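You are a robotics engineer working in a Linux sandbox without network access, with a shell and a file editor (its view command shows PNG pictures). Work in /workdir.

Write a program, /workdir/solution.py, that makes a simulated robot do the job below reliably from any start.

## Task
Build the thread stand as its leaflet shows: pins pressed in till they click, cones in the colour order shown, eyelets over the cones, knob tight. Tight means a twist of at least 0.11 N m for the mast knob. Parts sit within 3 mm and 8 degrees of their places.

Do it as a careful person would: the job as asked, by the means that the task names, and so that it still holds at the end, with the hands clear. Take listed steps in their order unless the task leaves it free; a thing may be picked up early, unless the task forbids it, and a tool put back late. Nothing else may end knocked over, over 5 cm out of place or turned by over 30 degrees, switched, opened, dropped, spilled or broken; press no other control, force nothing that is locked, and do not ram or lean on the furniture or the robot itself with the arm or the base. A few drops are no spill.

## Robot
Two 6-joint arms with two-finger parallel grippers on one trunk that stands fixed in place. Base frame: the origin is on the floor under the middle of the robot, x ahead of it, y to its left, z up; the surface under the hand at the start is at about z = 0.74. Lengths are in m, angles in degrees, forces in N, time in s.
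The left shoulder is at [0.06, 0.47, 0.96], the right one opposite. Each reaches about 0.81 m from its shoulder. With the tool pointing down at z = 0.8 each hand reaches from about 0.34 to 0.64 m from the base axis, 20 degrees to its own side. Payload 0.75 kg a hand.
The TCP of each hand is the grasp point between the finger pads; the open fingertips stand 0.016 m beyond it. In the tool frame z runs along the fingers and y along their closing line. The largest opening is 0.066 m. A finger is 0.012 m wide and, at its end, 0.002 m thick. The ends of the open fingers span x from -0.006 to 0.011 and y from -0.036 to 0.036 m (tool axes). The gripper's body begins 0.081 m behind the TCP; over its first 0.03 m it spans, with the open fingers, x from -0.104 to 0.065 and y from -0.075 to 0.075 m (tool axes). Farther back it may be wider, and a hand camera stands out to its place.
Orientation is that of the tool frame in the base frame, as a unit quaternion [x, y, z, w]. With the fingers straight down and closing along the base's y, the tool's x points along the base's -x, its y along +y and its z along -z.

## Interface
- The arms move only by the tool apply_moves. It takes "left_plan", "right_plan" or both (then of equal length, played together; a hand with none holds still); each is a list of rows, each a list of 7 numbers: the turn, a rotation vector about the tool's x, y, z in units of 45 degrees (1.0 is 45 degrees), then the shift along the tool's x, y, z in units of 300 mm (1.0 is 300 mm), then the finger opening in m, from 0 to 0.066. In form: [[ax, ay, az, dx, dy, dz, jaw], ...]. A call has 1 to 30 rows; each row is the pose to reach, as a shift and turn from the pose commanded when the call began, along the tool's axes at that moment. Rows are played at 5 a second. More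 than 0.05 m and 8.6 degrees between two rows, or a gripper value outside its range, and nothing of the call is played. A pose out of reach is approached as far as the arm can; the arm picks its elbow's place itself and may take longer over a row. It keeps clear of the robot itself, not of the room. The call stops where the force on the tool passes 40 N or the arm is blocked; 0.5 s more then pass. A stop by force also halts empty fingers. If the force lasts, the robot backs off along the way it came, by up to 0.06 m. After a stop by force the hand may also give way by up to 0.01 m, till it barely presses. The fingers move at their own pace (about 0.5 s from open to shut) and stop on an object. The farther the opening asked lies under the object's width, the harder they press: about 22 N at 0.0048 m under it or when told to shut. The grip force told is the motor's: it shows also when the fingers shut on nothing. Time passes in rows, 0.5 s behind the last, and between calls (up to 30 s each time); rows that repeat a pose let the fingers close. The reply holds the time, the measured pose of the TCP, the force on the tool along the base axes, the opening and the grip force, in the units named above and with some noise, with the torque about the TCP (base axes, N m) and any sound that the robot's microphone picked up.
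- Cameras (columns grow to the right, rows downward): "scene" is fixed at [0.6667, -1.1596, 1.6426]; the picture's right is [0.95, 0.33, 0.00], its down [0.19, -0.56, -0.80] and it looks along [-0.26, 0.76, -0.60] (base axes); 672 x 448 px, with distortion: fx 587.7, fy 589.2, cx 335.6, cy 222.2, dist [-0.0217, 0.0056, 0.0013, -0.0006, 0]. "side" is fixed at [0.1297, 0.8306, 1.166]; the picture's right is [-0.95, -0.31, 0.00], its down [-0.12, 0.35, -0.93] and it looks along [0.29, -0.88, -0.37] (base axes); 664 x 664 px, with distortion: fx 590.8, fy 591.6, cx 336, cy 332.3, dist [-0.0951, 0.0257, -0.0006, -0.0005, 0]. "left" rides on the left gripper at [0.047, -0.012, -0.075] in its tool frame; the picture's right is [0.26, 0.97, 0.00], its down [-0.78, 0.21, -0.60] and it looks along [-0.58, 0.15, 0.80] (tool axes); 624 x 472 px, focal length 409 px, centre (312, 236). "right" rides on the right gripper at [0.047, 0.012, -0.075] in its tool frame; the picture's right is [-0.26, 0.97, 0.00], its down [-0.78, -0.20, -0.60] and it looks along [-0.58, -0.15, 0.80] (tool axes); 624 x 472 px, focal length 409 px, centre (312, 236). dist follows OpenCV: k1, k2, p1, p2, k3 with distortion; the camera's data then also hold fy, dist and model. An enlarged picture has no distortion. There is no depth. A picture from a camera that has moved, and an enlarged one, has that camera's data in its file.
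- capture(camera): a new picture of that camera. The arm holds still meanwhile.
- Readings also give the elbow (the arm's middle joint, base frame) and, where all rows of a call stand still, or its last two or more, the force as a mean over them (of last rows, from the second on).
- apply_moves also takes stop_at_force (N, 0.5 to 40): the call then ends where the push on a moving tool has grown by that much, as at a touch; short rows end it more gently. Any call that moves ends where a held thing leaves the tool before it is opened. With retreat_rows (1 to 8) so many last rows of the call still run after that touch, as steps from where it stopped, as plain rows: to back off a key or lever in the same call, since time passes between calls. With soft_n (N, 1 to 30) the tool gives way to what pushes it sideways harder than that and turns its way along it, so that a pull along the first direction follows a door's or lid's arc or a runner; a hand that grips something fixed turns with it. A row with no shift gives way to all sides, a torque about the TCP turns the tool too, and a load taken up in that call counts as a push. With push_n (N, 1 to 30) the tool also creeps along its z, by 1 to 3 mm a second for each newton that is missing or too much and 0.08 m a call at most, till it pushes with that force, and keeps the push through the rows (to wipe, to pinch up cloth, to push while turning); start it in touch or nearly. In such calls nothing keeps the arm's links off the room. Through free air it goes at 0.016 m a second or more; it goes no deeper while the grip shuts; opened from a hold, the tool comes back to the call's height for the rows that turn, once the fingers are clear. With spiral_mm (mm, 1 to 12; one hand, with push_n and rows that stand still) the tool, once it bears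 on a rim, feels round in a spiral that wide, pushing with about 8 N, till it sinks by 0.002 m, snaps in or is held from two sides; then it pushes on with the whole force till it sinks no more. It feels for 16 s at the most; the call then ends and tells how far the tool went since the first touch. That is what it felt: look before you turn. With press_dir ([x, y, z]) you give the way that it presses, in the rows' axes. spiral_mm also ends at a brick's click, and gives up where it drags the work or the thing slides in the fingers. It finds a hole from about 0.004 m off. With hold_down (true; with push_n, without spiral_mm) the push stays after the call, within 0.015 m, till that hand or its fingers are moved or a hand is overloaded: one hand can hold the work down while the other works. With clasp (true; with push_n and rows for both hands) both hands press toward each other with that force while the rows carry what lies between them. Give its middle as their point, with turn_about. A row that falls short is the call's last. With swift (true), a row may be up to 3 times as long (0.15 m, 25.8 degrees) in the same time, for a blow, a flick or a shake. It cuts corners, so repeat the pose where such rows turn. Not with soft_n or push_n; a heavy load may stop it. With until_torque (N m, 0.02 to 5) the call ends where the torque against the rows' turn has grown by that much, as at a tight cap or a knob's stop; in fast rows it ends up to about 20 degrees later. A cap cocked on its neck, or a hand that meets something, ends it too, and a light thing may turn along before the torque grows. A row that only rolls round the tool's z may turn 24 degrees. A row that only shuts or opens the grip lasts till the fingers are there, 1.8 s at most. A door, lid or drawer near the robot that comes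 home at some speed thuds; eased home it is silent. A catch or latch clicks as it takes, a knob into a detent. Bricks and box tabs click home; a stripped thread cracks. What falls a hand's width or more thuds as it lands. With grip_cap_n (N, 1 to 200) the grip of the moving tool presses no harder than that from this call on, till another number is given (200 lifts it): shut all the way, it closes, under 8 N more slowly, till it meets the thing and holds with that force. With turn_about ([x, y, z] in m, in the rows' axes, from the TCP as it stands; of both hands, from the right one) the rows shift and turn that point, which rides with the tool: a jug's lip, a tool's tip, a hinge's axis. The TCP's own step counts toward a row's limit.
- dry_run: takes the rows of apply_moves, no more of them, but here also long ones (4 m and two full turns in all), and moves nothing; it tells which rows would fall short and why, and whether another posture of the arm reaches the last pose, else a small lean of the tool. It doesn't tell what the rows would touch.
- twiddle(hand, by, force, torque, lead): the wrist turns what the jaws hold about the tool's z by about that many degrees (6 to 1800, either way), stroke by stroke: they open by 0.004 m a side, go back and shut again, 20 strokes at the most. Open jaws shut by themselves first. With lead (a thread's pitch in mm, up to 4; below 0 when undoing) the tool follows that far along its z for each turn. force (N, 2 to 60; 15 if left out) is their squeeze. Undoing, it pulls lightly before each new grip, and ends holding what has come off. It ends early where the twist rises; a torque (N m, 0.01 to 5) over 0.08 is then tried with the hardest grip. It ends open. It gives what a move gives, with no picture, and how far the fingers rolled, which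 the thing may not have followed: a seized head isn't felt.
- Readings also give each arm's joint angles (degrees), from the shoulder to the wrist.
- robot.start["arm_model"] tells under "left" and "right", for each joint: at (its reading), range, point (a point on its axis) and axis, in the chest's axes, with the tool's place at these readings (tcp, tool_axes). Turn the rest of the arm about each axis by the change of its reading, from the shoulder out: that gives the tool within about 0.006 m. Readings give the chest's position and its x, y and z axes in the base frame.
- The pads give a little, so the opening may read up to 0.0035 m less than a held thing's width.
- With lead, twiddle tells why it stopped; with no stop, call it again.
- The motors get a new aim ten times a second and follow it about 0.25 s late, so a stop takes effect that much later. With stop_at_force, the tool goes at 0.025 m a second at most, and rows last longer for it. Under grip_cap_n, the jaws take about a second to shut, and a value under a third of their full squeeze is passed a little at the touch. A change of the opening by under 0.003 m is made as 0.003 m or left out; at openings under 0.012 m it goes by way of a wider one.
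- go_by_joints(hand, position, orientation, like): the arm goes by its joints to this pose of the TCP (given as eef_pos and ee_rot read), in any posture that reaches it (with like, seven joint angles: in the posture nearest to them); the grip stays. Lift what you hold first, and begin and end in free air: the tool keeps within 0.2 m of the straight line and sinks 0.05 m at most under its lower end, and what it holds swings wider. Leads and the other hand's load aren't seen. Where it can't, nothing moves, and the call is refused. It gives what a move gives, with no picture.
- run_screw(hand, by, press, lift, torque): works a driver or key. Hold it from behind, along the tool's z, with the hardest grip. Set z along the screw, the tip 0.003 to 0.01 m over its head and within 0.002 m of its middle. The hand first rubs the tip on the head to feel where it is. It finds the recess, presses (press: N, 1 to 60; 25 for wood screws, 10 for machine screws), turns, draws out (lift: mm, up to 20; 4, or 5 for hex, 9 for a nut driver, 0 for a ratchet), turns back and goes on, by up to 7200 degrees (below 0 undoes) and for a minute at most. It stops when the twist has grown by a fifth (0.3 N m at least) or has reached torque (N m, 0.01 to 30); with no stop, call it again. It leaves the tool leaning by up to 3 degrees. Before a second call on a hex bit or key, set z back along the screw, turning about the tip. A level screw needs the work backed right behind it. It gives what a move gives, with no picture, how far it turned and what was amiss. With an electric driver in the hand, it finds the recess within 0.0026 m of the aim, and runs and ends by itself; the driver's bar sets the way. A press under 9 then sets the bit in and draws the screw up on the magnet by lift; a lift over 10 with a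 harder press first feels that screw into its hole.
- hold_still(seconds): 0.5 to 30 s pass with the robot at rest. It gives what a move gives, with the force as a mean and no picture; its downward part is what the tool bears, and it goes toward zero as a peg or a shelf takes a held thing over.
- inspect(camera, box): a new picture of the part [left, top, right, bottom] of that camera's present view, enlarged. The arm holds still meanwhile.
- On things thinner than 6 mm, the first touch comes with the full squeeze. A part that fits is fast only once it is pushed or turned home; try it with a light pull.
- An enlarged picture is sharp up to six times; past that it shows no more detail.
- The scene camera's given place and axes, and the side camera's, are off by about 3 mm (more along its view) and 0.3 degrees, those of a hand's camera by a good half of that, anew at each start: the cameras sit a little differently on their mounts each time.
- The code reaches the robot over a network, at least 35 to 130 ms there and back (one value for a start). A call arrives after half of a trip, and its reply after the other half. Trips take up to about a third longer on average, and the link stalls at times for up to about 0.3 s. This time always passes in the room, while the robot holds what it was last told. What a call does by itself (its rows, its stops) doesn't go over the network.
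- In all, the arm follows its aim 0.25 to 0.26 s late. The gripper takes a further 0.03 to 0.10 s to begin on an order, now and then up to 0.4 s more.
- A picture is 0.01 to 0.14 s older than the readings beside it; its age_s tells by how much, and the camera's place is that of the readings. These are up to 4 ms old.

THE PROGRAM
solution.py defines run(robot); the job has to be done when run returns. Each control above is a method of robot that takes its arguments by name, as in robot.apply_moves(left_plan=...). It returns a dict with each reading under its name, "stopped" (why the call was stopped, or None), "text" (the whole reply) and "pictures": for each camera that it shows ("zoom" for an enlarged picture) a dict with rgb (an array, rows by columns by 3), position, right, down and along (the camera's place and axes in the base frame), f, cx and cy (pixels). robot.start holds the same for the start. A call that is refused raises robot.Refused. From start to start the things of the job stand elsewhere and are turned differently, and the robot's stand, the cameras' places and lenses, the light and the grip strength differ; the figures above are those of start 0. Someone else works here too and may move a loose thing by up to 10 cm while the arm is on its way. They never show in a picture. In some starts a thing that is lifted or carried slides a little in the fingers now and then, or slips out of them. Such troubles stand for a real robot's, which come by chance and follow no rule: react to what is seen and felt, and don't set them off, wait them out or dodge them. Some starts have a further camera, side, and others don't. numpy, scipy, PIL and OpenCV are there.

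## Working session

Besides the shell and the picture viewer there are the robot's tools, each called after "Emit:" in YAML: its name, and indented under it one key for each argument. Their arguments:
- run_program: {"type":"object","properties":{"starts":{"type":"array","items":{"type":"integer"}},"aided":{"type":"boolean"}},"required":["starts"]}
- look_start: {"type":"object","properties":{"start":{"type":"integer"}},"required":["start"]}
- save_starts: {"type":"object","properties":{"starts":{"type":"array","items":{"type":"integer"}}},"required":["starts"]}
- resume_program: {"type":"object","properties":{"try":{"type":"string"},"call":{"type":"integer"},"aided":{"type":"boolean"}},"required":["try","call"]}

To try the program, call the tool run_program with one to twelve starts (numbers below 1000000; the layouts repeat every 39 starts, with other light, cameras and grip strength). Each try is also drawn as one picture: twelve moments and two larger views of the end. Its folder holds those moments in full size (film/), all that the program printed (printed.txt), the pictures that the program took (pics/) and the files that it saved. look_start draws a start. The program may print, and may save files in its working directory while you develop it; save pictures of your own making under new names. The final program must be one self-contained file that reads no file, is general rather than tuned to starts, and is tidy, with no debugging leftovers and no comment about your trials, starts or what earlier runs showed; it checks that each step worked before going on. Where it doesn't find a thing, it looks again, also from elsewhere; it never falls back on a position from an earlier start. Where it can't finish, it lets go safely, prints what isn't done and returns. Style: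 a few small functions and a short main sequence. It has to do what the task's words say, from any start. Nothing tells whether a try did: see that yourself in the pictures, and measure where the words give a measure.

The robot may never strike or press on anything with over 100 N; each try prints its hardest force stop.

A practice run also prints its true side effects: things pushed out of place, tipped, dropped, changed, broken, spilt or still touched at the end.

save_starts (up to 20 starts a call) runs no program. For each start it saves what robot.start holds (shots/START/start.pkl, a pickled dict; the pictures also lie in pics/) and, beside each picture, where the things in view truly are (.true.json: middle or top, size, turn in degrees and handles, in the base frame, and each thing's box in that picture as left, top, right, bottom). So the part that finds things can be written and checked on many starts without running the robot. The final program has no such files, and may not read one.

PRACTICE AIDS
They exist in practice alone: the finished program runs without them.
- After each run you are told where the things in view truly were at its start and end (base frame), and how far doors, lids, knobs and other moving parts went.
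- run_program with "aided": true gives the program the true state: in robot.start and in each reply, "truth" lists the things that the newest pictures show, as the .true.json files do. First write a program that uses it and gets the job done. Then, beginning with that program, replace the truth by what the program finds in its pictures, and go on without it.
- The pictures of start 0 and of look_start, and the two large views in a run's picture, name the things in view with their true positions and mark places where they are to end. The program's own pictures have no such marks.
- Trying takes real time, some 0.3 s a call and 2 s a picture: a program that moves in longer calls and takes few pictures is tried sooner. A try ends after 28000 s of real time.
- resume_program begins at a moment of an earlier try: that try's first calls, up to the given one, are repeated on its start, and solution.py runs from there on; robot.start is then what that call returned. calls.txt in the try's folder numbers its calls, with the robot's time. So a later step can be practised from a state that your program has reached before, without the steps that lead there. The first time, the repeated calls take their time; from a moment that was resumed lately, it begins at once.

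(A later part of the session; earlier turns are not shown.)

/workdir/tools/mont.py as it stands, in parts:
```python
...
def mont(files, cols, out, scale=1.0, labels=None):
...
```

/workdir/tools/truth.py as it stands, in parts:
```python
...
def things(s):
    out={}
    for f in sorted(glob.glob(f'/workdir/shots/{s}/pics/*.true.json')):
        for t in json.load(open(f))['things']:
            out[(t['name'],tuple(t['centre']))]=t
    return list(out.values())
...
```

View /workdir/view/a.png

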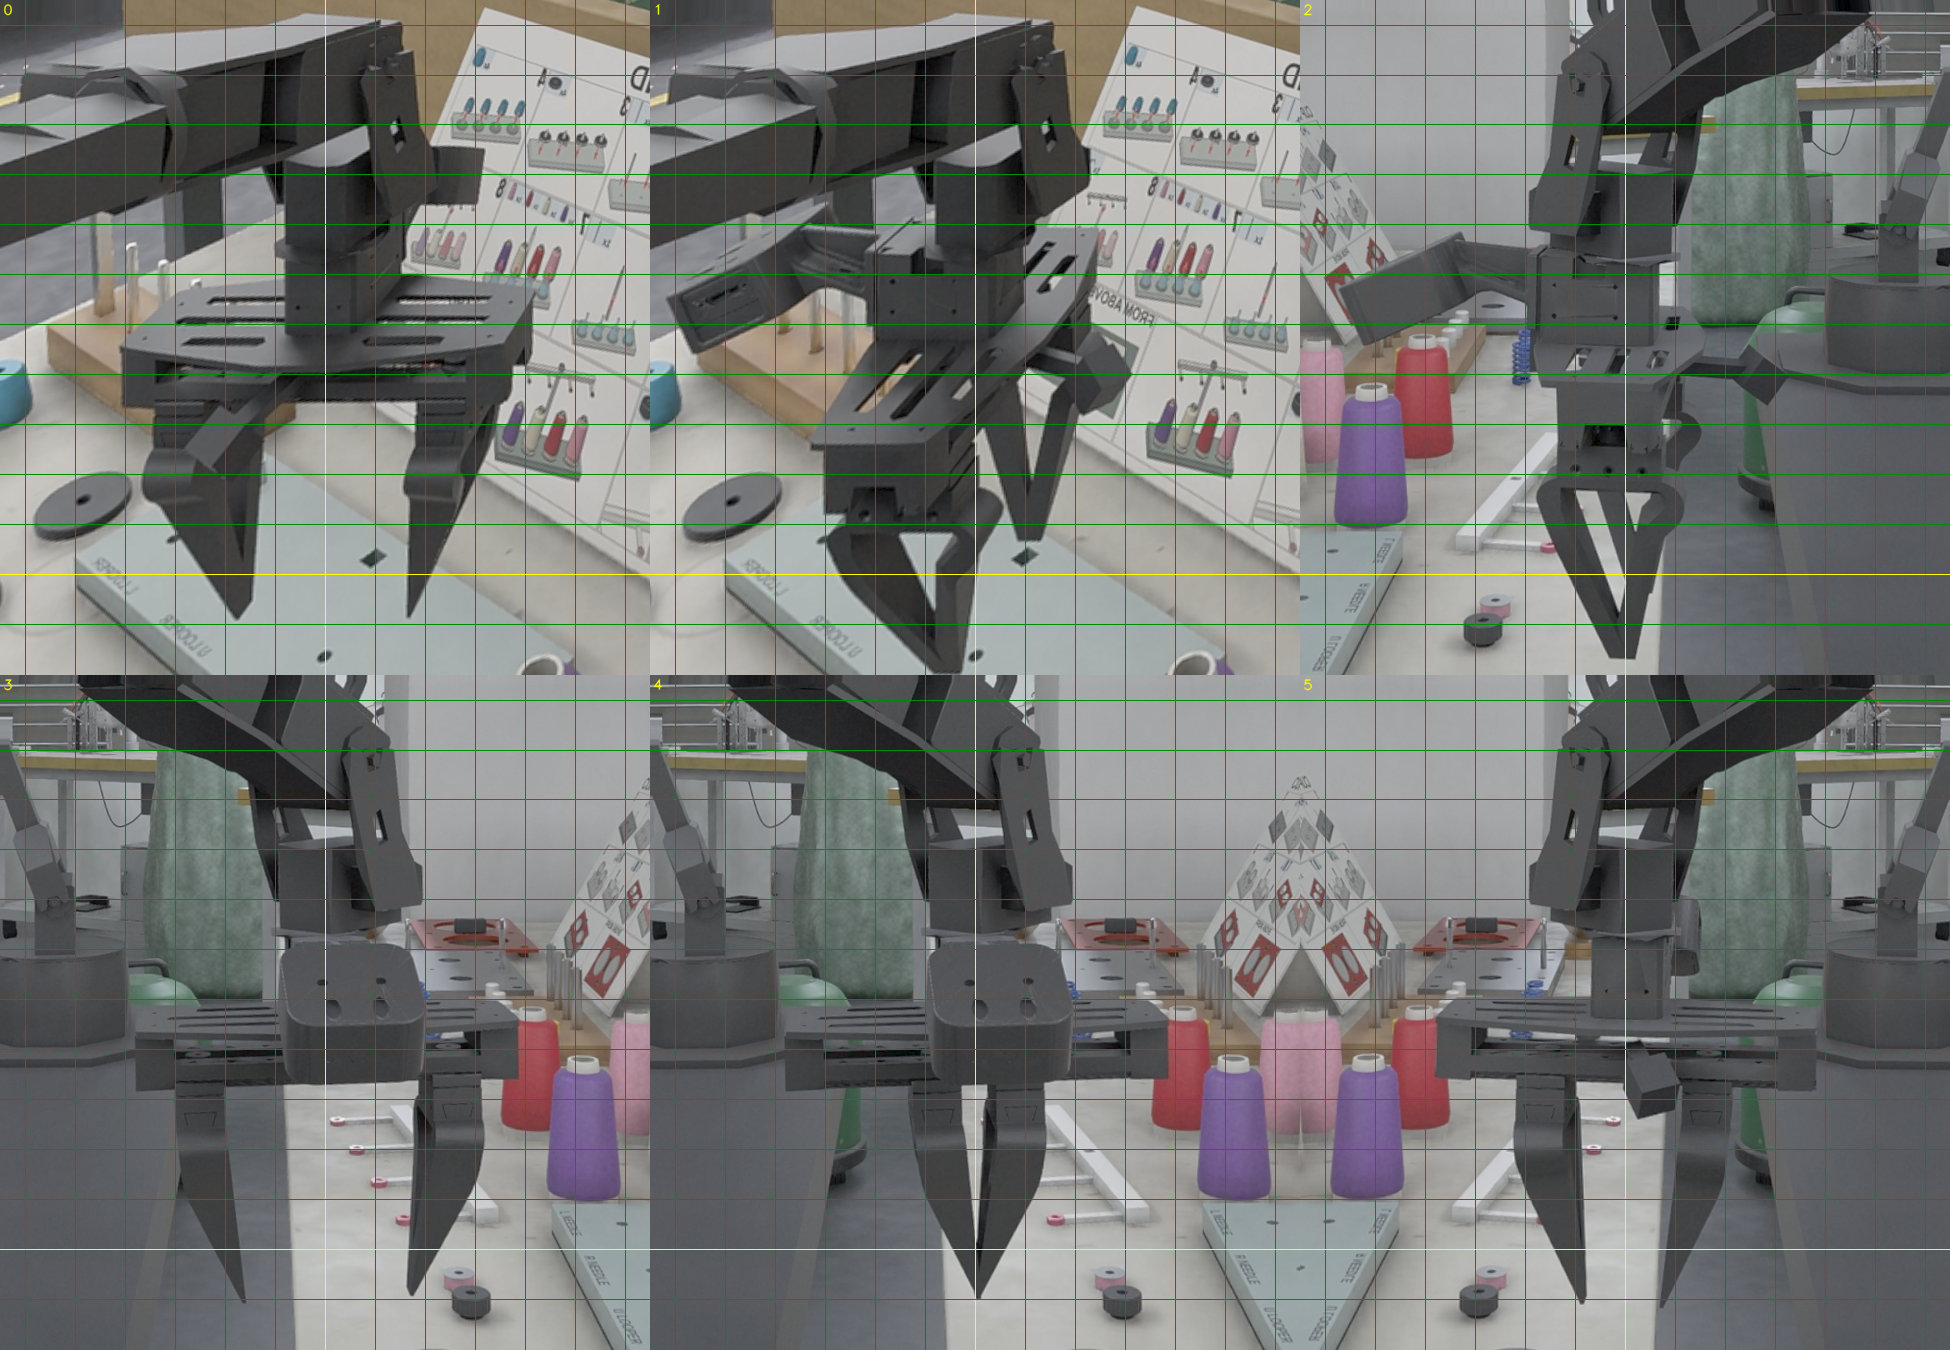

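```bash
cd /workdir; ls; ls tools runs; wc -l tools/*.py; cat solution.py
```

```text
pics
runs
shots
solution.py
start0
tools
view
runs:
003_start4
004_start4
005_start4
006_start4
007_start4
008_start4
009_start4

tools:
__pycache__
an1.py
an2.py
an3.py
an4.py
cam.py
dev.py
kin.py
mont.py
plot.py
truth.py
vis.py
   41 tools/an1.py
   21 tools/an2.py
   29 tools/an3.py
   16 tools/an4.py
   19 tools/cam.py
   47 tools/dev.py
   24 tools/kin.py
   15 tools/mont.py
   12 tools/plot.py
    8 tools/truth.py
   51 tools/vis.py
  283 total
import sys
sys.path.insert(0,'/workdir/tools')
from dev import *
def run(robot):
    d=Dev(robot)
    try:
        d.goj('right',[.3,-.5,1.1],tool(0,0))
        h='left'; P=np.array([.36,.36,1.02])
        d.goj(h,P,tool(-30,0))
        for k,(az,tilt,roll,jaw) in enumerate([(-34,0,0,.066),(-34,0,90,.066),(-34,0,90,.0),(-34,0,-90,.03),(-34,0,150,.066)]):
            d.jaw[h]=jaw; d.joint(h,P,tool(az,tilt,roll),hold=4)
            d.show(h,k); d.snap(h,tag=k); d.zoom('scene',P+[0,0,.08],.15,k)
        d.joint(h,P,tool(-34,0,0))
        d.goj(h,[.3,.5,1.1],tool(0,0))
        h='right'; P=np.array([.27,-.25,.92])
        for k,(az,tilt,roll,jaw) in enumerate([(0,0,0,.066),(0,0,90,.066),(0,0,90,.0),(0,0,-90,.03)]):
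            d.jaw[h]=jaw; d.joint(h,P,tool(az,tilt,roll),hold=4)
            d.show(h,k); d.snap(h,tag=k); d.zoom('side',P+[0,0,.08],.15,k)
    finally: d.save()
```

```bash
cd /workdir/tools; cat kin.py dev.py vis.py cam.py truth.py mont.py
```

```text
import numpy as np
from scipy.spatial.transform import Rotation as Rot
D=np.pi/180
SH={'left':np.array([.06,.47,.96]),'right':np.array([.06,-.47,.96])}
SG={'left':-1,'right':1}
L1,L2,L3,A0=np.hypot(.3,.05955),.3,.199744,np.arctan2(.05955,.3)
LO=np.array([-175,-104,2,-175,-105,-175])*D; HI=np.array([175,70,178,175,126,175])*D
def Rz(a): c,s=np.cos(a),np.sin(a); return np.array([[c,-s,0],[s,c,0],[0,0,1]])
def Ry(a): c,s=np.cos(a),np.sin(a); return np.array([[c,0,s],[0,1,0],[-s,0,c]])
def Rx(a): c,s=np.cos(a),np.sin(a); return np.array([[1,0,0],[0,c,-s],[0,s,c]])
def fk(h,q):
    s=SG[h]; R0=Rz(s*q[0]); e=SH[h]+R0@Ry(q[1]+A0)[:,2]*L1; F=R0@Ry(q[1]+q[2]); w=e+F[:,2]*L2
    R=F@Rz(s*q[3])@Ry(q[4])@Rz(s*q[5]); return w+R[:,2]*L3,R,e,w
def ik(h,p,R,flip=False):
    s=SG[h]; w=p-R[:,2]*L3-SH[h]; az=np.arctan2(w[1],w[0]); r=np.hypot(w[0],w[1]); d=np.hypot(r,w[2])
    c=(d*d-L1*L1-L2*L2)/(2*L1*L2)
    if abs(c)>1: return None
    b=np.arccos(c); a=np.arctan2(r,w[2])-np.arctan2(L2*np.sin(b),L1+L2*np.cos(b))
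    M=(Rz(az)@Ry(a+b)).T@R; q5=np.arccos(np.clip(M[2,2],-1,1)); q4=np.arctan2(M[1,2],M[0,2]); q6=np.arctan2(M[2,1],-M[2,0])
    if flip: q4,q5,q6=(q4+2*np.pi)%(2*np.pi)-np.pi,-q5,(q6+2*np.pi)%(2*np.pi)-np.pi
    return np.array([s*az,a-A0,b+A0,s*q4,q5,s*q6])
def joints(r,h): return np.delete(np.array(r[h+'_joint angles']),2)*D
def pose(r,h): return np.array(r[h+'_eef_pos']),Rot.from_quat(r[h+'_ee_rot']).as_matrix()
def tool(az,tilt,roll=0): return Rz(az*D)@Ry((180-tilt)*D)@Rz(roll*D)
import sys, time, pickle, numpy as np, cv2
from kin import *
np.set_printoptions(precision=4,suppress=True,linewidth=160)
def rv(R): return Rot.from_matrix(R).as_rotvec()
def ex(v): return Rot.from_rotvec(v).as_matrix()
class Dev:
    def __init__(s,robot):
        s.r=robot; s.last=robot.start; s.cmd={h:pose(robot.start,h) for h in SH}; s.jaw={h:.066 for h in SH}; s.log=[]; s.n=0
    def take(s,r):
        if 'time_s' in r: s.last=r
        return r
    def goj(s,h,p,R,like=None):
        kw={} if like is None else dict(like=[float(x) for x in np.insert(like/D,2,0)])
        r=s.take(s.r.go_by_joints(hand=h,position=[float(x) for x in p],orientation=[float(x) for x in Rot.from_matrix(R).as_quat()],**kw)); s.cmd[h]=(np.array(p,float),R); return r
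    def play(s,h,poses,jaw=None,**kw):
        if jaw is not None: s.jaw[h]=jaw
        for i in range(0,len(poses),30):
            p0,R0=s.cmd[h]; ch=poses[i:i+30]
            rows=[[float(x) for x in (*rv(R0.T@R)/(45*D),*(R0.T@(p-p0))/.3,s.jaw[h])] for p,R in ch]
            r=s.take(s.r.apply_moves(**{h+'_plan':rows},**kw)); s.cmd[h]=ch[-1]
            if r['stopped']: print('STOP',r['stopped']); break
        return r
    def line(s,h,p,R=None,step=.035,hold=0,**kw):
        p0,R0=s.cmd[h]; R=R0 if R is None else R; p=np.array(p,float); w=rv(R0.T@R)
        n=int(max(1,np.ceil(np.linalg.norm(p-p0)/step),np.ceil(np.linalg.norm(w)/D/8)))
        return s.play(h,[(p0+(p-p0)*k/n,R0@ex(w*k/n)) for k in range(1,n+1)]+[(p,R)]*hold,**kw)
    def joint(s,h,p,R,hold=0,**kw):
        q0=ik(h,*s.cmd[h]); q1=ik(h,np.array(p,float),R)
        assert q1 is not None and (q1>LO).all() and (q1<HI).all(), q1 if q1 is None else q1/D
        for n in range(1,100):
            P=[fk(h,q0+(q1-q0)*k/n)[:2] for k in range(n+1)]
            if all(np.linalg.norm(a[0]-b[0])<.045 and np.linalg.norm(rv(a[1].T@b[1]))<8.3*D for a,b in zip(P,P[1:])): break
        return s.play(h,P[1:]+P[-1:]*hold,**kw)
    def snap(s,cam,box=None,tag=''):
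        r=s.r.capture(camera=cam) if box is None else s.r.inspect(camera=cam,box=[float(b) for b in box])
        pic=r['pictures'][cam if box is None else 'zoom']
        s.log.append(dict(tag=tag,cam=cam,box=box,pic=pic,read={k:v for k,v in s.last.items() if k not in('pictures','text')},cmd=dict(s.cmd),jaw=dict(s.jaw)))
        return pic
    def zoom(s,cam,P,half,tag=''):
        from cam import Cam
        c=Cam(s.r.start['pictures'][cam]); u,v=c.proj(np.array(P))[0]; k=half*c.f/np.linalg.norm(c.p-P)
        H,W=s.r.start['pictures'][cam]['rgb'].shape[:2]
        return s.snap(cam,[max(0,u-k*W/H),max(0,v-k),min(W,u+k*W/H),min(H,v+k)],tag)
    def show(s,h,tag=''):
        p,R=pose(s.last,h); pc,Rc=s.cmd[h]
        print(tag,h,'t',s.last['time_s'],'p',p,'dp',((p-pc)*1000).round(1),'dR',(rv(R@Rc.T)/D).round(1),'F',s.last[h+'_contact_force'],'M',s.last[h+'_moment'],'gap',s.last[h+'_finger_gap'],s.last[h+'_finger_force'],s.last['stopped'] or '',s.last.get('sound',''))
    def save(s): pickle.dump(s.log,open('log.pkl','wb'))
import numpy as np, cv2
from scipy.spatial.transform import Rotation as Rot
from kin import *
def rv(R): return Rot.from_matrix(R).as_rotvec()
def ex(v): return cv2.Rodrigues(np.array(v,float))[0]
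class View:
    def __init__(s,pic):
        s.rgb=pic['rgb']; s.img=cv2.GaussianBlur(pic['rgb'].astype(np.float32),(0,0),.8)
        s.p=np.array(pic['position'],float); u,_,v=np.linalg.svd(np.array([pic['right'],pic['down'],pic['along']],float).T); s.R=u@v
        s.f=np.array([pic['f'],pic.get('fy',pic['f'])]); s.c=np.array([pic['cx'],pic['cy']])-.5; s.size=np.array(s.rgb.shape[1::-1])
    def px(s,Q): return Q[...,:2]/np.maximum(Q[...,2:],1e-3)*s.f+s.c
    def proj(s,P): return s.px((np.asarray(P)-s.p)@s.R)
    def ray(s,uv):
        n=(np.asarray(uv,float)-s.c)/s.f; return np.concatenate([n,np.ones(n.shape[:-1]+(1,))],-1)@s.R.T
    def onz(s,uv,z):
        r=s.ray(uv); return s.p+r*((z-s.p[2])/r[...,2])[...,None]
    def sample(s,uv,img=None):
        uv=np.asarray(uv,np.float32); return cv2.remap(s.img if img is None else img,uv[...,0],uv[...,1],cv2.INTER_LINEAR,borderMode=cv2.BORDER_REPLICATE)
def circle(c,r,n=24):
    a=np.arange(n)*2*np.pi/n; o=np.c_[np.cos(a),np.sin(a),0*a]; return np.array(c)+r*o,np.c_[-o[:,1],o[:,0],0*a],o
def seg(a,b,n,out):
    a,b=np.array(a,float),np.array(b,float); t=(np.arange(n)+.5)/n; return a+t[:,None]*(b-a),np.tile((b-a)/np.linalg.norm(b-a),(n,1)),np.tile(np.array(out,float),(n,1))
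def rect(x0,x1,y0,y1,z,nx,ny):
    return [seg((x0,y0,z),(x0,y1,z),ny,(-1,0,0)),seg((x1,y0,z),(x1,y1,z),ny,(1,0,0)),seg((x0,y0,z),(x1,y0,z),nx,(0,-1,0)),seg((x0,y1,z),(x1,y1,z),nx,(0,1,0))]
LUM=np.array([1,1,1])/3; WARM=np.array([1.,-.5,-.5])
G0=np.array([.086,.0043,.06,.0063,-.042,.078,.172,.018])
def plate(g,eye):
    pitch,r,xs,hs,x0,x1,hl,th=g; parts=[]
    for k in(-1.5,-.5,.5,1.5): parts.append((*circle((0,k*pitch,0),r,16),LUM))
    for e in rect(xs-hs,xs+hs,-hs,hs,0,5,5): parts.append((*e,LUM))
    for P,T,O in rect(x0,x1,-hl,hl,0,16,44):
        if (eye-P[0])@O[0]<0: parts.append((P,T,O,WARM))
        else: parts.append((P,T,O,None))
    return [np.vstack([p[i] for p in parts]) for i in range(3)]+[np.vstack([np.tile(p[3] if p[3] is not None else np.zeros(3),(len(p[0]),1)) for p in parts])]
def normals(v,P,T,O):
    uv=v.proj(P); t=v.proj(P+1e-4*T)-uv; n=np.c_[t[:,1],-t[:,0]]; n/=np.linalg.norm(n,axis=1)[:,None]+1e-12
    return uv,n*np.sign(((v.proj(P+1e-4*O)-uv)*n).sum(1))[:,None]
def profiles(v,uv,n,C,reach):
    t=np.arange(-reach-1,reach+2); tan=np.c_[-n[:,1],n[:,0]]
    pr=sum(v.sample((uv+k*tan)[:,None]+t[None,:,None]*n[:,None]) for k in(-1,0,1))/3
    g=(pr[:,2:]-pr[:,:-2])/2
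    return np.where(C.any(1)[:,None],(g*C[:,None]).sum(-1),np.abs(g.mean(-1)))
def peaks(S,reach):
    i=np.clip(np.argmax(S*np.exp(-.5*(np.arange(-reach,reach+1)/reach)**2),1),1,2*reach-1); k=np.arange(len(S))
    a,b,c=S[k,i-1],S[k,i],S[k,i+1]; den=np.minimum(a-2*b+c,-1e-6)
    return i-reach+np.clip(.5*(a-c)/den,-1,1),np.where((b>=a)&(b>=c),b,0)
def draw(v,uv,col=(0,255,255),im=None,k=1):
    im=cv2.resize(v.rgb[...,::-1].copy(),None,fx=k,fy=k) if im is None else im
    for p in uv:
        if np.abs(p).max()<5000: cv2.circle(im,(int((p[0]+.5)*k*16-8),int((p[1]+.5)*k*16-8)),16,col,-1,cv2.LINE_AA,4)
    return im
import numpy as np, json, cv2
class Cam:
    def __init__(s,d):
        if isinstance(d,str):
            s.img=cv2.imread(d+'.png'); d=json.load(open(d+'.json'))
        s.p=np.array(d['position'],float); s.R=np.array([d['right'],d['down'],d['along']],float).T
        u,_,v=np.linalg.svd(s.R); s.R=u@v
        s.f=d['f']; s.fy=d.get('fy',d['f']); s.cx=d['cx']; s.cy=d['cy']; s.dist=np.array(d.get('dist',[0]*5),float)
        s.K=np.array([[s.f,0,s.cx],[0,s.fy,s.cy],[0,0,1]])
    def proj(s,P):
        Q=(np.atleast_2d(P)-s.p)@s.R
        return cv2.projectPoints(Q.astype(float),np.zeros(3),np.zeros(3),s.K,s.dist)[0][:,0]
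    def ray(s,uv):
        n=cv2.undistortPoints(np.array(uv,float).reshape(-1,1,2),s.K,s.dist)[:,0]
        return np.c_[n,np.ones(len(n))]@s.R.T
    def onz(s,uv,z):
        r=s.ray(uv); return s.p+r*((z-s.p[2])/r[:,2])[:,None]
    def height(s,uv,xy):
        r=s.ray(uv)[0]; t=np.dot(np.array(xy[:2])-s.p[:2],r[:2])/np.dot(r[:2],r[:2]); return s.p[2]+t*r[2]
import json, glob, pickle
def things(s):
    out={}
    for f in sorted(glob.glob(f'/workdir/shots/{s}/pics/*.true.json')):
        for t in json.load(open(f))['things']:
            out[(t['name'],tuple(t['centre']))]=t
    return list(out.values())
def start(s): return pickle.load(open(f'/workdir/shots/{s}/start.pkl','rb'))
import sys, cv2, numpy as np
def mont(files, cols, out, scale=1.0, labels=None):
    ims=[cv2.imread(f) if isinstance(f,str) else f for f in files]
    ims=[cv2.resize(i,None,fx=scale,fy=scale,interpolation=cv2.INTER_AREA if scale<1 else cv2.INTER_CUBIC) if scale!=1 else i for i in ims]
    h=max(i.shape[0] for i in ims); w=max(i.shape[1] for i in ims)
    rows=(len(ims)+cols-1)//cols
    M=np.zeros((rows*h,cols*w,3),np.uint8)
    for k,i in enumerate(ims):
        r,c=divmod(k,cols)
        M[r*h:r*h+i.shape[0],c*w:c*w+i.shape[1]]=i
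        lab = labels[k] if labels else (files[k][-28:] if isinstance(files[k],str) else str(k))
        cv2.putText(M,lab,(c*w+3,r*h+14),0,0.45,(0,255,255),1,cv2.LINE_AA)
    cv2.imwrite(out,M)
if __name__=='__main__':
    mont(sys.argv[4:],int(sys.argv[2]),sys.argv[1],float(sys.argv[3]))
```

```bash
cd /workdir/tools; cat an1.py an3.py
```

```text
import sys,pickle; sys.path.insert(0,'/workdir/tools')
from vis import *; from mont import mont
np.set_printoptions(precision=3,suppress=True,linewidth=170)
def fitcam(v,O0,R0,g,reaches=(8,5,3,3,2),sig=(.01,.06),verbose=False):
    p0,Rc0=v.p.copy(),v.R.copy(); x=np.zeros(6); W=1/np.array([sig[0]]*3+[sig[1]]*3)
    dark=cv2.dilate(cv2.morphologyEx((v.img.max(2)<62).astype(np.uint8),cv2.MORPH_OPEN,np.ones((27,27),np.uint8)),np.ones((13,13),np.uint8))
    def setx(x): v.p=p0+x[:3]; v.R=ex(x[3:])@Rc0
    def model():
        P,T,O,C=plate(g,(v.p-O0)@R0); return P@R0.T+O0,T@R0.T,O@R0.T,C
    if reaches[0]>4:
      for rep in range(1):
        best=None
        for roll in np.arange(-6,6.1,1.5)*D:
            setx(np.r_[0,0,0,Rc0[:,2]*roll]); P,T,O,C=model(); uv,n=normals(v,P,T,O)
            gx=cv2.Sobel(v.img,cv2.CV_32F,1,0)/8; gy=cv2.Sobel(v.img,cv2.CV_32F,0,1)/8
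            gx=cv2.GaussianBlur(gx,(0,0),2); gy=cv2.GaussianBlur(gy,(0,0),2); gx[dark>0]=0; gy[dark>0]=0
            sh=np.stack(np.meshgrid(np.arange(-50,51,2),np.arange(-50,51,2)),-1).reshape(-1,2)
            q=(uv[:,None]+sh[None]).astype(np.float32)
            G=sum(cv2.remap(a,q[...,0],q[...,1],cv2.INTER_NEAREST)*n[:,i,None,None] for i,a in enumerate((gx,gy)))
            sc=np.clip((G*C[:,None]).sum(-1),-3,3).sum(0); i=sc.argmax()
            if best is None or sc[i]>best[0]: best=(sc[i],roll,sh[i])
        _,roll,s=best; x[3:]=Rc0@np.array([s[1]/v.f[1],-s[0]/v.f[0],roll]); setx(x)
    for reach in reaches:
        P,T,O,C=model(); uv,n=normals(v,P,T,O)
        d,st=peaks(profiles(v,uv,n,C,reach),reach)
        ins=(uv>4).all(1)&(uv<v.size-5).all(1)&(((P-v.p)@v.R)[:,2]>0); ins&=v.sample(uv[None],dark)[0]==0
        w0=ins*np.clip((st-1)/3,0,1); tgt=uv+d[:,None]*n
        for it in range(4):
            def res(x): setx(x); return ((v.proj(P)-tgt)*n).sum(1)
            r=res(x); J=np.array([(res(x+1e-5*e)-r)/1e-5 for e in np.eye(6)]).T
            w=w0/(1+(r/(reach*.25))**2)**2/.5**2 if it else w0/.5**2/(1+(r/reach)**2)
            H=J.T@(J*w[:,None])+np.diag(W**2); x=x-np.linalg.solve(H,J.T@(w*r)+W**2*x); setx(x)
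    r=res(x); return x,np.linalg.inv(H),tgt,n,w0*(abs(r)<1),r
if __name__=='__main__':
    log=pickle.load(open('runs/005_start4/log.pkl','rb')); O0=np.array([.497,.0835,.758]); R0=Rz(.004); ims=[]
    for e in log:
        if e['cam']!='left': continue
        v=View(e['pic']); x,cov,tgt,n,w,r=fitcam(v,O0,R0,G0,(14,10,8,6,4,3,3))
        print(e['tag'],x[:3]*1000,x[3:]/D,np.sqrt(np.diag(cov))*[1e3,1e3,1e3,57,57,57],int(w.sum()),np.sqrt((w*r*r).sum()/w.sum()).round(2))
        im=draw(v,v.proj(plate(G0,v.p)[0]@R0.T+O0),(0,0,255)); ims.append(draw(v,tgt[w>.3],(0,255,0),im))
    mont(ims,5,'view/a.png',.62)
import sys,pickle; sys.path.insert(0,'/workdir/tools')
from vis import *
from scipy.optimize import least_squares
np.set_printoptions(precision=2,suppress=True,linewidth=170)
def axes(h,q):
    s=SG[h]; R0=Rz(s*q[0]); p,R,e,w=fk(h,q); F=R0@Ry(q[1]+q[2]); G=F@Rz(s*q[3])
    return np.array([[0,0,s],R0[:,1],R0[:,1],s*F[:,2],G[:,1],s*R[:,2]]),np.array([SH[h],SH[h],e,w,w,w])
def gtorque(h,q):
    p,R,e,w=fk(h,q); A,Pt=axes(h,q); S=SH[h]; f=(w-e)/.3
    M=[(1,.79,S+(e-S)*.75),(2,.32,e+f*.106),(3,.41,e+f*.251),(4,.115,w+R[:,2]*.047),(5,.25,w+R[:,2]*.11),(5,.42,w+R@[-.034,0,.094]),(5,.07,w+R[:,2]*.15)]
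    return np.array([sum(np.cross(c-Pt[j],[0,0,-9.81*m])@A[j] for k,m,c in M if k>=j) for j in range(6)])
if __name__=='__main__':
  out=pickle.load(open('view/cal.pkl','rb')); h='left'
  def model(z,e,mode):
    p,R=pose(e['read'],h); q=joints(e['read'],h); v=View(e['pic']); t=gtorque(h,q)
    dq=z[:6]*D+(z[6:12]*D*t if mode>0 else 0)+(z[21:27]*D*np.tanh(t/.03) if mode>1 else 0)
    p0,R0=fk(h,q)[:2]; p1,R1=fk(h,q+dq)[:2]; dR=R1@R0.T
    pc=p1+dR@(v.p-p0)+R1@z[12:15]*1e-3; Rc=dR@v.R@ex(z[15:18]*D)
    c=np.array([.5,.08,0]); Rp=Rz(z[20]*D); return Rp@(pc-c)+c+np.r_[z[18:20]*1e-3,0],Rp@Rc
  for mode in(0,1,2):
    def res(z,show=False):
        r=[]
        for e,x,cov,p,R in out:
            pc,Rc=model(z,e,mode); d=np.r_[p-pc,rv(R@Rc.T)]
            if show: print(e['tag'],d[:3]*1000,d[3:]/D,gtorque(h,joints(e['read'],h)))
            r.append(np.linalg.solve(np.linalg.cholesky(cov*.1+np.diag([.0002]*3+[.05*D]*3)**2),d))
        return np.r_[np.concatenate(r),z/np.r_[[3]*6,[2]*6,[2]*3,[.2]*3,5,5,.5,[1]*6]]
    s=least_squares(res,np.zeros(27)); z=s.x; print('mode',mode,'cost',s.cost,'off',z[:6],'flex',z[6:12],'mount',z[12:18],'plate',z[18:21],'play',z[21:])
    if mode: res(z,True)
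```

View /workdir/start0/pics/000_scene.png

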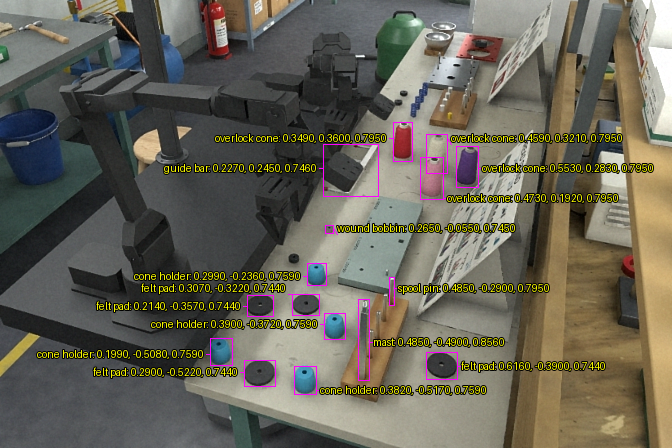

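```bash
cd /workdir; ls pics | head -30; ls runs/005_start4 runs/005_start4/pics | head -80; python -c "
import sys; sys.path.insert(0,'tools')
from truth import *
for t in things(4): print(t)
"
```

```text
runs/005_start4:
calls.txt
film
film.png
log.pkl
pics
printed.txt
solution.py

runs/005_start4/pics:
000_left.json
000_left.png
000_right.json
000_right.png
000_scene.json
000_scene.png
000_side.json
000_side.png
004_left.json
004_left.png
005_zoom.json
005_zoom.png
006_zoom.json
006_zoom.png
009_left.json
009_left.png
011_left.json
011_left.png
013_left.json
013_left.png
016_left.json
016_left.png
018_left.json
018_left.png
020_left.json
020_left.png
021_zoom.json
021_zoom.png
022_zoom.json
022_zoom.png
025_left.json
025_left.png
027_left.json
027_left.png
029_left.json
029_left.png
030_zoom.json
030_zoom.png
031_zoom.json
031_zoom.png
034_left.json
034_left.png
036_left.json
036_left.png
038_left.json
038_left.png
041_left.json
041_left.png
043_left.json
043_left.png
046_left.json
046_left.png
048_left.json
048_left.png
050_left.json
050_left.png
053_left.json
053_left.png
{'name': 'felt pad', 'centre': [0.394, -0.128, 0.744], 'size': [0.058, 0.055, 0.008], 'yaw': -2.0, 'tilt': 0, 'foot_top_z': [0.74, 0.748], 'box': [298, 413, 342, 438]}
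{'name': 'cone holder', 'centre': [0.357, -0.364, 0.759], 'size': [0.042, 0.04, 0.037], 'yaw': 176.0, 'tilt': 0, 'foot_top_z': [0.74, 0.777], 'box': [309, 502, 352, 556]}
{'name': 'overlock cone', 'centre': [0.57, 0.494, 0.795], 'size': [0.057, 0.057, 0.11], 'yaw': 160.0, 'tilt': 0, 'foot_top_z': [0.74, 0.85], 'box': [330, 246, 351, 297]}
{'name': 'felt pad', 'centre': [0.486, -0.156, 0.744], 'size': [0.058, 0.055, 0.008], 'yaw': -103.0, 'tilt': 0, 'foot_top_z': [0.74, 0.748], 'box': [370, 415, 414, 441]}
{'name': 'cone holder', 'centre': [0.499, -0.321, 0.759], 'size': [0.042, 0.04, 0.037], 'yaw': -17.0, 'tilt': 0, 'foot_top_z': [0.74, 0.777], 'box': [428, 463, 468, 510]}
{'name': 'overlock cone', 'centre': [0.479, 0.507, 0.795], 'size': [0.057, 0.057, 0.11], 'yaw': 115.0, 'tilt': 0, 'foot_top_z': [0.74, 0.85], 'box': [289, 246, 311, 297]}
{'name': 'felt pad', 'centre': [0.341, 0.017, 0.744], 'size': [0.058, 0.055, 0.008], 'yaw': 157.0, 'tilt': 0, 'foot_top_z': [0.74, 0.748], 'box': [248, 376, 286, 395]}
{'name': 'cone holder', 'centre': [0.448, -0.397, 0.759], 'size': [0.042, 0.04, 0.037], 'yaw': -106.0, 'tilt': 0, 'foot_top_z': [0.74, 0.777], 'box': [407, 508, 451, 563]}
{'name': 'overlock cone', 'centre': [0.584, 0.396, 0.795], 'size': [0.057, 0.057, 0.11], 'yaw': -32.0, 'tilt': 0, 'foot_top_z': [0.74, 0.85], 'box': [344, 254, 371, 309]}
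{'name': 'felt pad', 'centre': [0.343, -0.264, 0.744], 'size': [0.058, 0.055, 0.008], 'yaw': -21.0, 'tilt': 0, 'foot_top_z': [0.74, 0.748], 'box': [274, 469, 325, 503]}
{'name': 'cone holder', 'centre': [0.318, -0.132, 0.759], 'size': [0.042, 0.04, 0.037], 'yaw': 64.0, 'tilt': 0, 'foot_top_z': [0.74, 0.777], 'box': [247, 404, 279, 443]}
{'name': 'overlock cone', 'centre': [0.488, 0.326, 0.795], 'size': [0.057, 0.057, 0.11], 'yaw': 96.0, 'tilt': 0, 'foot_top_z': [0.74, 0.85], 'box': [306, 264, 334, 320]}
{'name': 'mast', 'centre': [0.584, -0.34, 0.856], 'size': [0.012, 0.012, 0.224], 'yaw': -90.0, 'tilt': 0, 'foot_top_z': [0.744, 0.968], 'box': [522, 300, 556, 476]}
{'name': 'guide bar', 'centre': [0.357, 0.411, 0.746], 'size': [0.28, 0.076, 0.012], 'yaw': -81.0, 'tilt': 0, 'foot_top_z': [0.74, 0.752], 'box': [221, 286, 289, 332]}
{'name': 'wound bobbin', 'centre': [0.371, 0.159, 0.745], 'size': [0.021, 0.021, 0.009], 'yaw': 111.0, 'tilt': 0, 'foot_top_z': [0.74, 0.749], 'box': [268, 346, 280, 355]}
{'name': 'spool pin', 'centre': [0.585, -0.14, 0.795], 'size': [0.008, 0.008, 0.103], 'yaw': -90.0, 'tilt': 0, 'foot_top_z': [0.744, 0.847], 'box': [454, 345, 464, 397]}
```

```bash
cd /workdir; ls runs/004_start4/pics/*.png runs/003_start4/pics/*.png | tr '\n' ' '; python tools/mont.py view/a.png 5 0.45 runs/004_start4/pics/*.png
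```

```text
runs/003_start4/pics/000_left.png runs/003_start4/pics/000_right.png runs/003_start4/pics/000_scene.png runs/003_start4/pics/000_side.png runs/003_start4/pics/001_zoom.png runs/003_start4/pics/002_zoom.png runs/003_start4/pics/003_zoom.png runs/003_start4/pics/004_zoom.png runs/003_start4/pics/005_zoom.png runs/003_start4/pics/006_zoom.png runs/003_start4/pics/007_zoom.png runs/003_start4/pics/008_zoom.png runs/003_start4/pics/009_zoom.png runs/003_start4/pics/010_zoom.png runs/004_start4/pics/000_left.png runs/004_start4/pics/000_right.png runs/004_start4/pics/000_scene.png runs/004_start4/pics/000_side.png runs/004_start4/pics/002_left.png 
```

View /workdir/view/a.png

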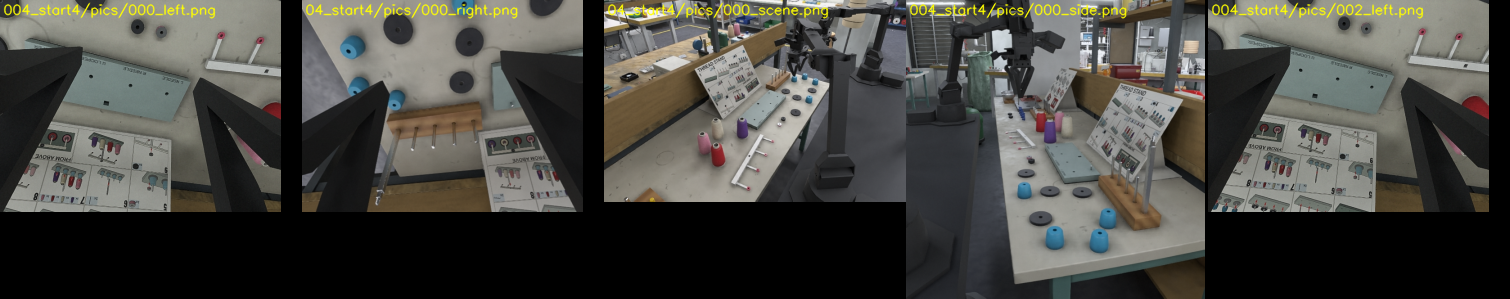

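```bash
cd /workdir; python tools/mont.py view/a.png 4 0.55 runs/003_start4/pics/0*zoom.png; ls runs/006_start4/pics/*.png runs/007_start4/pics/*.png runs/008_start4/pics/*.png | wc -l
```

```text
12
```

View /workdir/view/a.png

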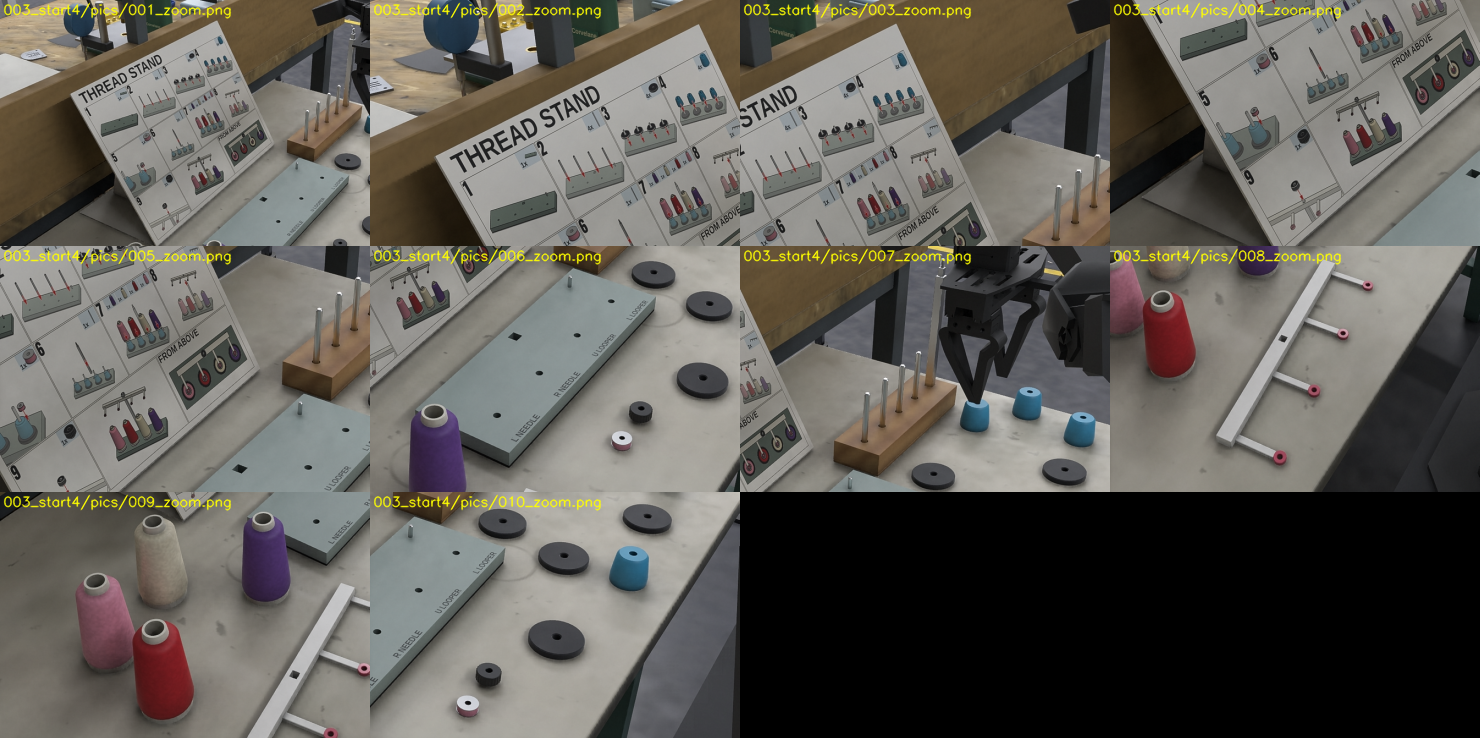

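```bash
cd /workdir; ls runs/009_start4/pics/*left.png runs/009_start4/pics/*right.png | tr '\n' ' '; python - <<'E'
import sys; sys.path.insert(0,'tools')
from truth import *; from kin import *; from mont import mont
import glob
L=sorted(glob.glob('runs/009_start4/pics/*left.png')); R=sorted(glob.glob('runs/009_start4/pics/*right.png'))
mont([L[1],L[4],L[3],R[1],R[4],R[3]],3,'view/a.png',.8)
for s in range(39):
    o=[]
    for t in things(s):
        c=np.array(t['centre']); d=min(np.linalg.norm(c[:2]-SH[h][:2]) for h in SH)
        if d>.66 or d<.2: o.append(f"{t['name'].split()[-1]}({c[0]:.2f},{c[1]:.2f}) {d:.3f}")
    print(s,o)
E
```

```text
runs/009_start4/pics/000_left.png runs/009_start4/pics/000_right.png runs/009_start4/pics/005_left.png runs/009_start4/pics/008_left.png runs/009_start4/pics/012_left.png runs/009_start4/pics/016_left.png runs/009_start4/pics/021_left.png runs/009_start4/pics/027_right.png runs/009_start4/pics/031_right.png runs/009_start4/pics/034_right.png runs/009_start4/pics/038_right.png 0 ['holder(0.20,-0.51) 0.144', 'pad(0.21,-0.36) 0.191']
1 ['cone(0.76,0.30) 0.720']
2 ['cone(0.69,0.26) 0.669']
3 ['cone(0.76,0.26) 0.726']
4 []
5 ['pad(0.76,-0.44) 0.697']
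6 []
7 ['holder(0.23,-0.39) 0.188']
8 []
9 ['holder(0.72,-0.29) 0.683']
10 ['pad(0.74,-0.42) 0.680']
11 ['pad(0.77,-0.33) 0.721']
12 ['bobbin(0.62,-0.04) 0.703']
13 []
14 ['holder(0.65,-0.17) 0.666']
15 ['pad(0.72,-0.27) 0.689']
16 ['cone(0.68,0.21) 0.670']
17 []
18 ['pad(0.70,-0.30) 0.668', 'cone(0.72,0.33) 0.679']
19 []
20 ['holder(0.77,-0.27) 0.735']
21 []
22 ['holder(0.78,-0.39) 0.725']
23 ['holder(0.72,-0.19) 0.713', 'holder(0.76,-0.27) 0.724', 'cone(0.76,0.35) 0.706', 'bobbin(0.63,0.04) 0.712']
24 ['bobbin(0.57,-0.04) 0.661']
25 []
26 []
27 []
28 ['cone(0.72,0.34) 0.679']
29 []
30 []
31 []
32 ['pad(0.71,-0.35) 0.665']
33 []
34 ['holder(0.56,-0.01) 0.677']
35 ['pad(0.69,-0.19) 0.685']
36 []
37 ['holder(0.75,-0.25) 0.727']
38 ['holder(0.72,-0.28) 0.686', 'holder(0.73,-0.37) 0.675', 'cone(0.77,0.37) 0.720']
```

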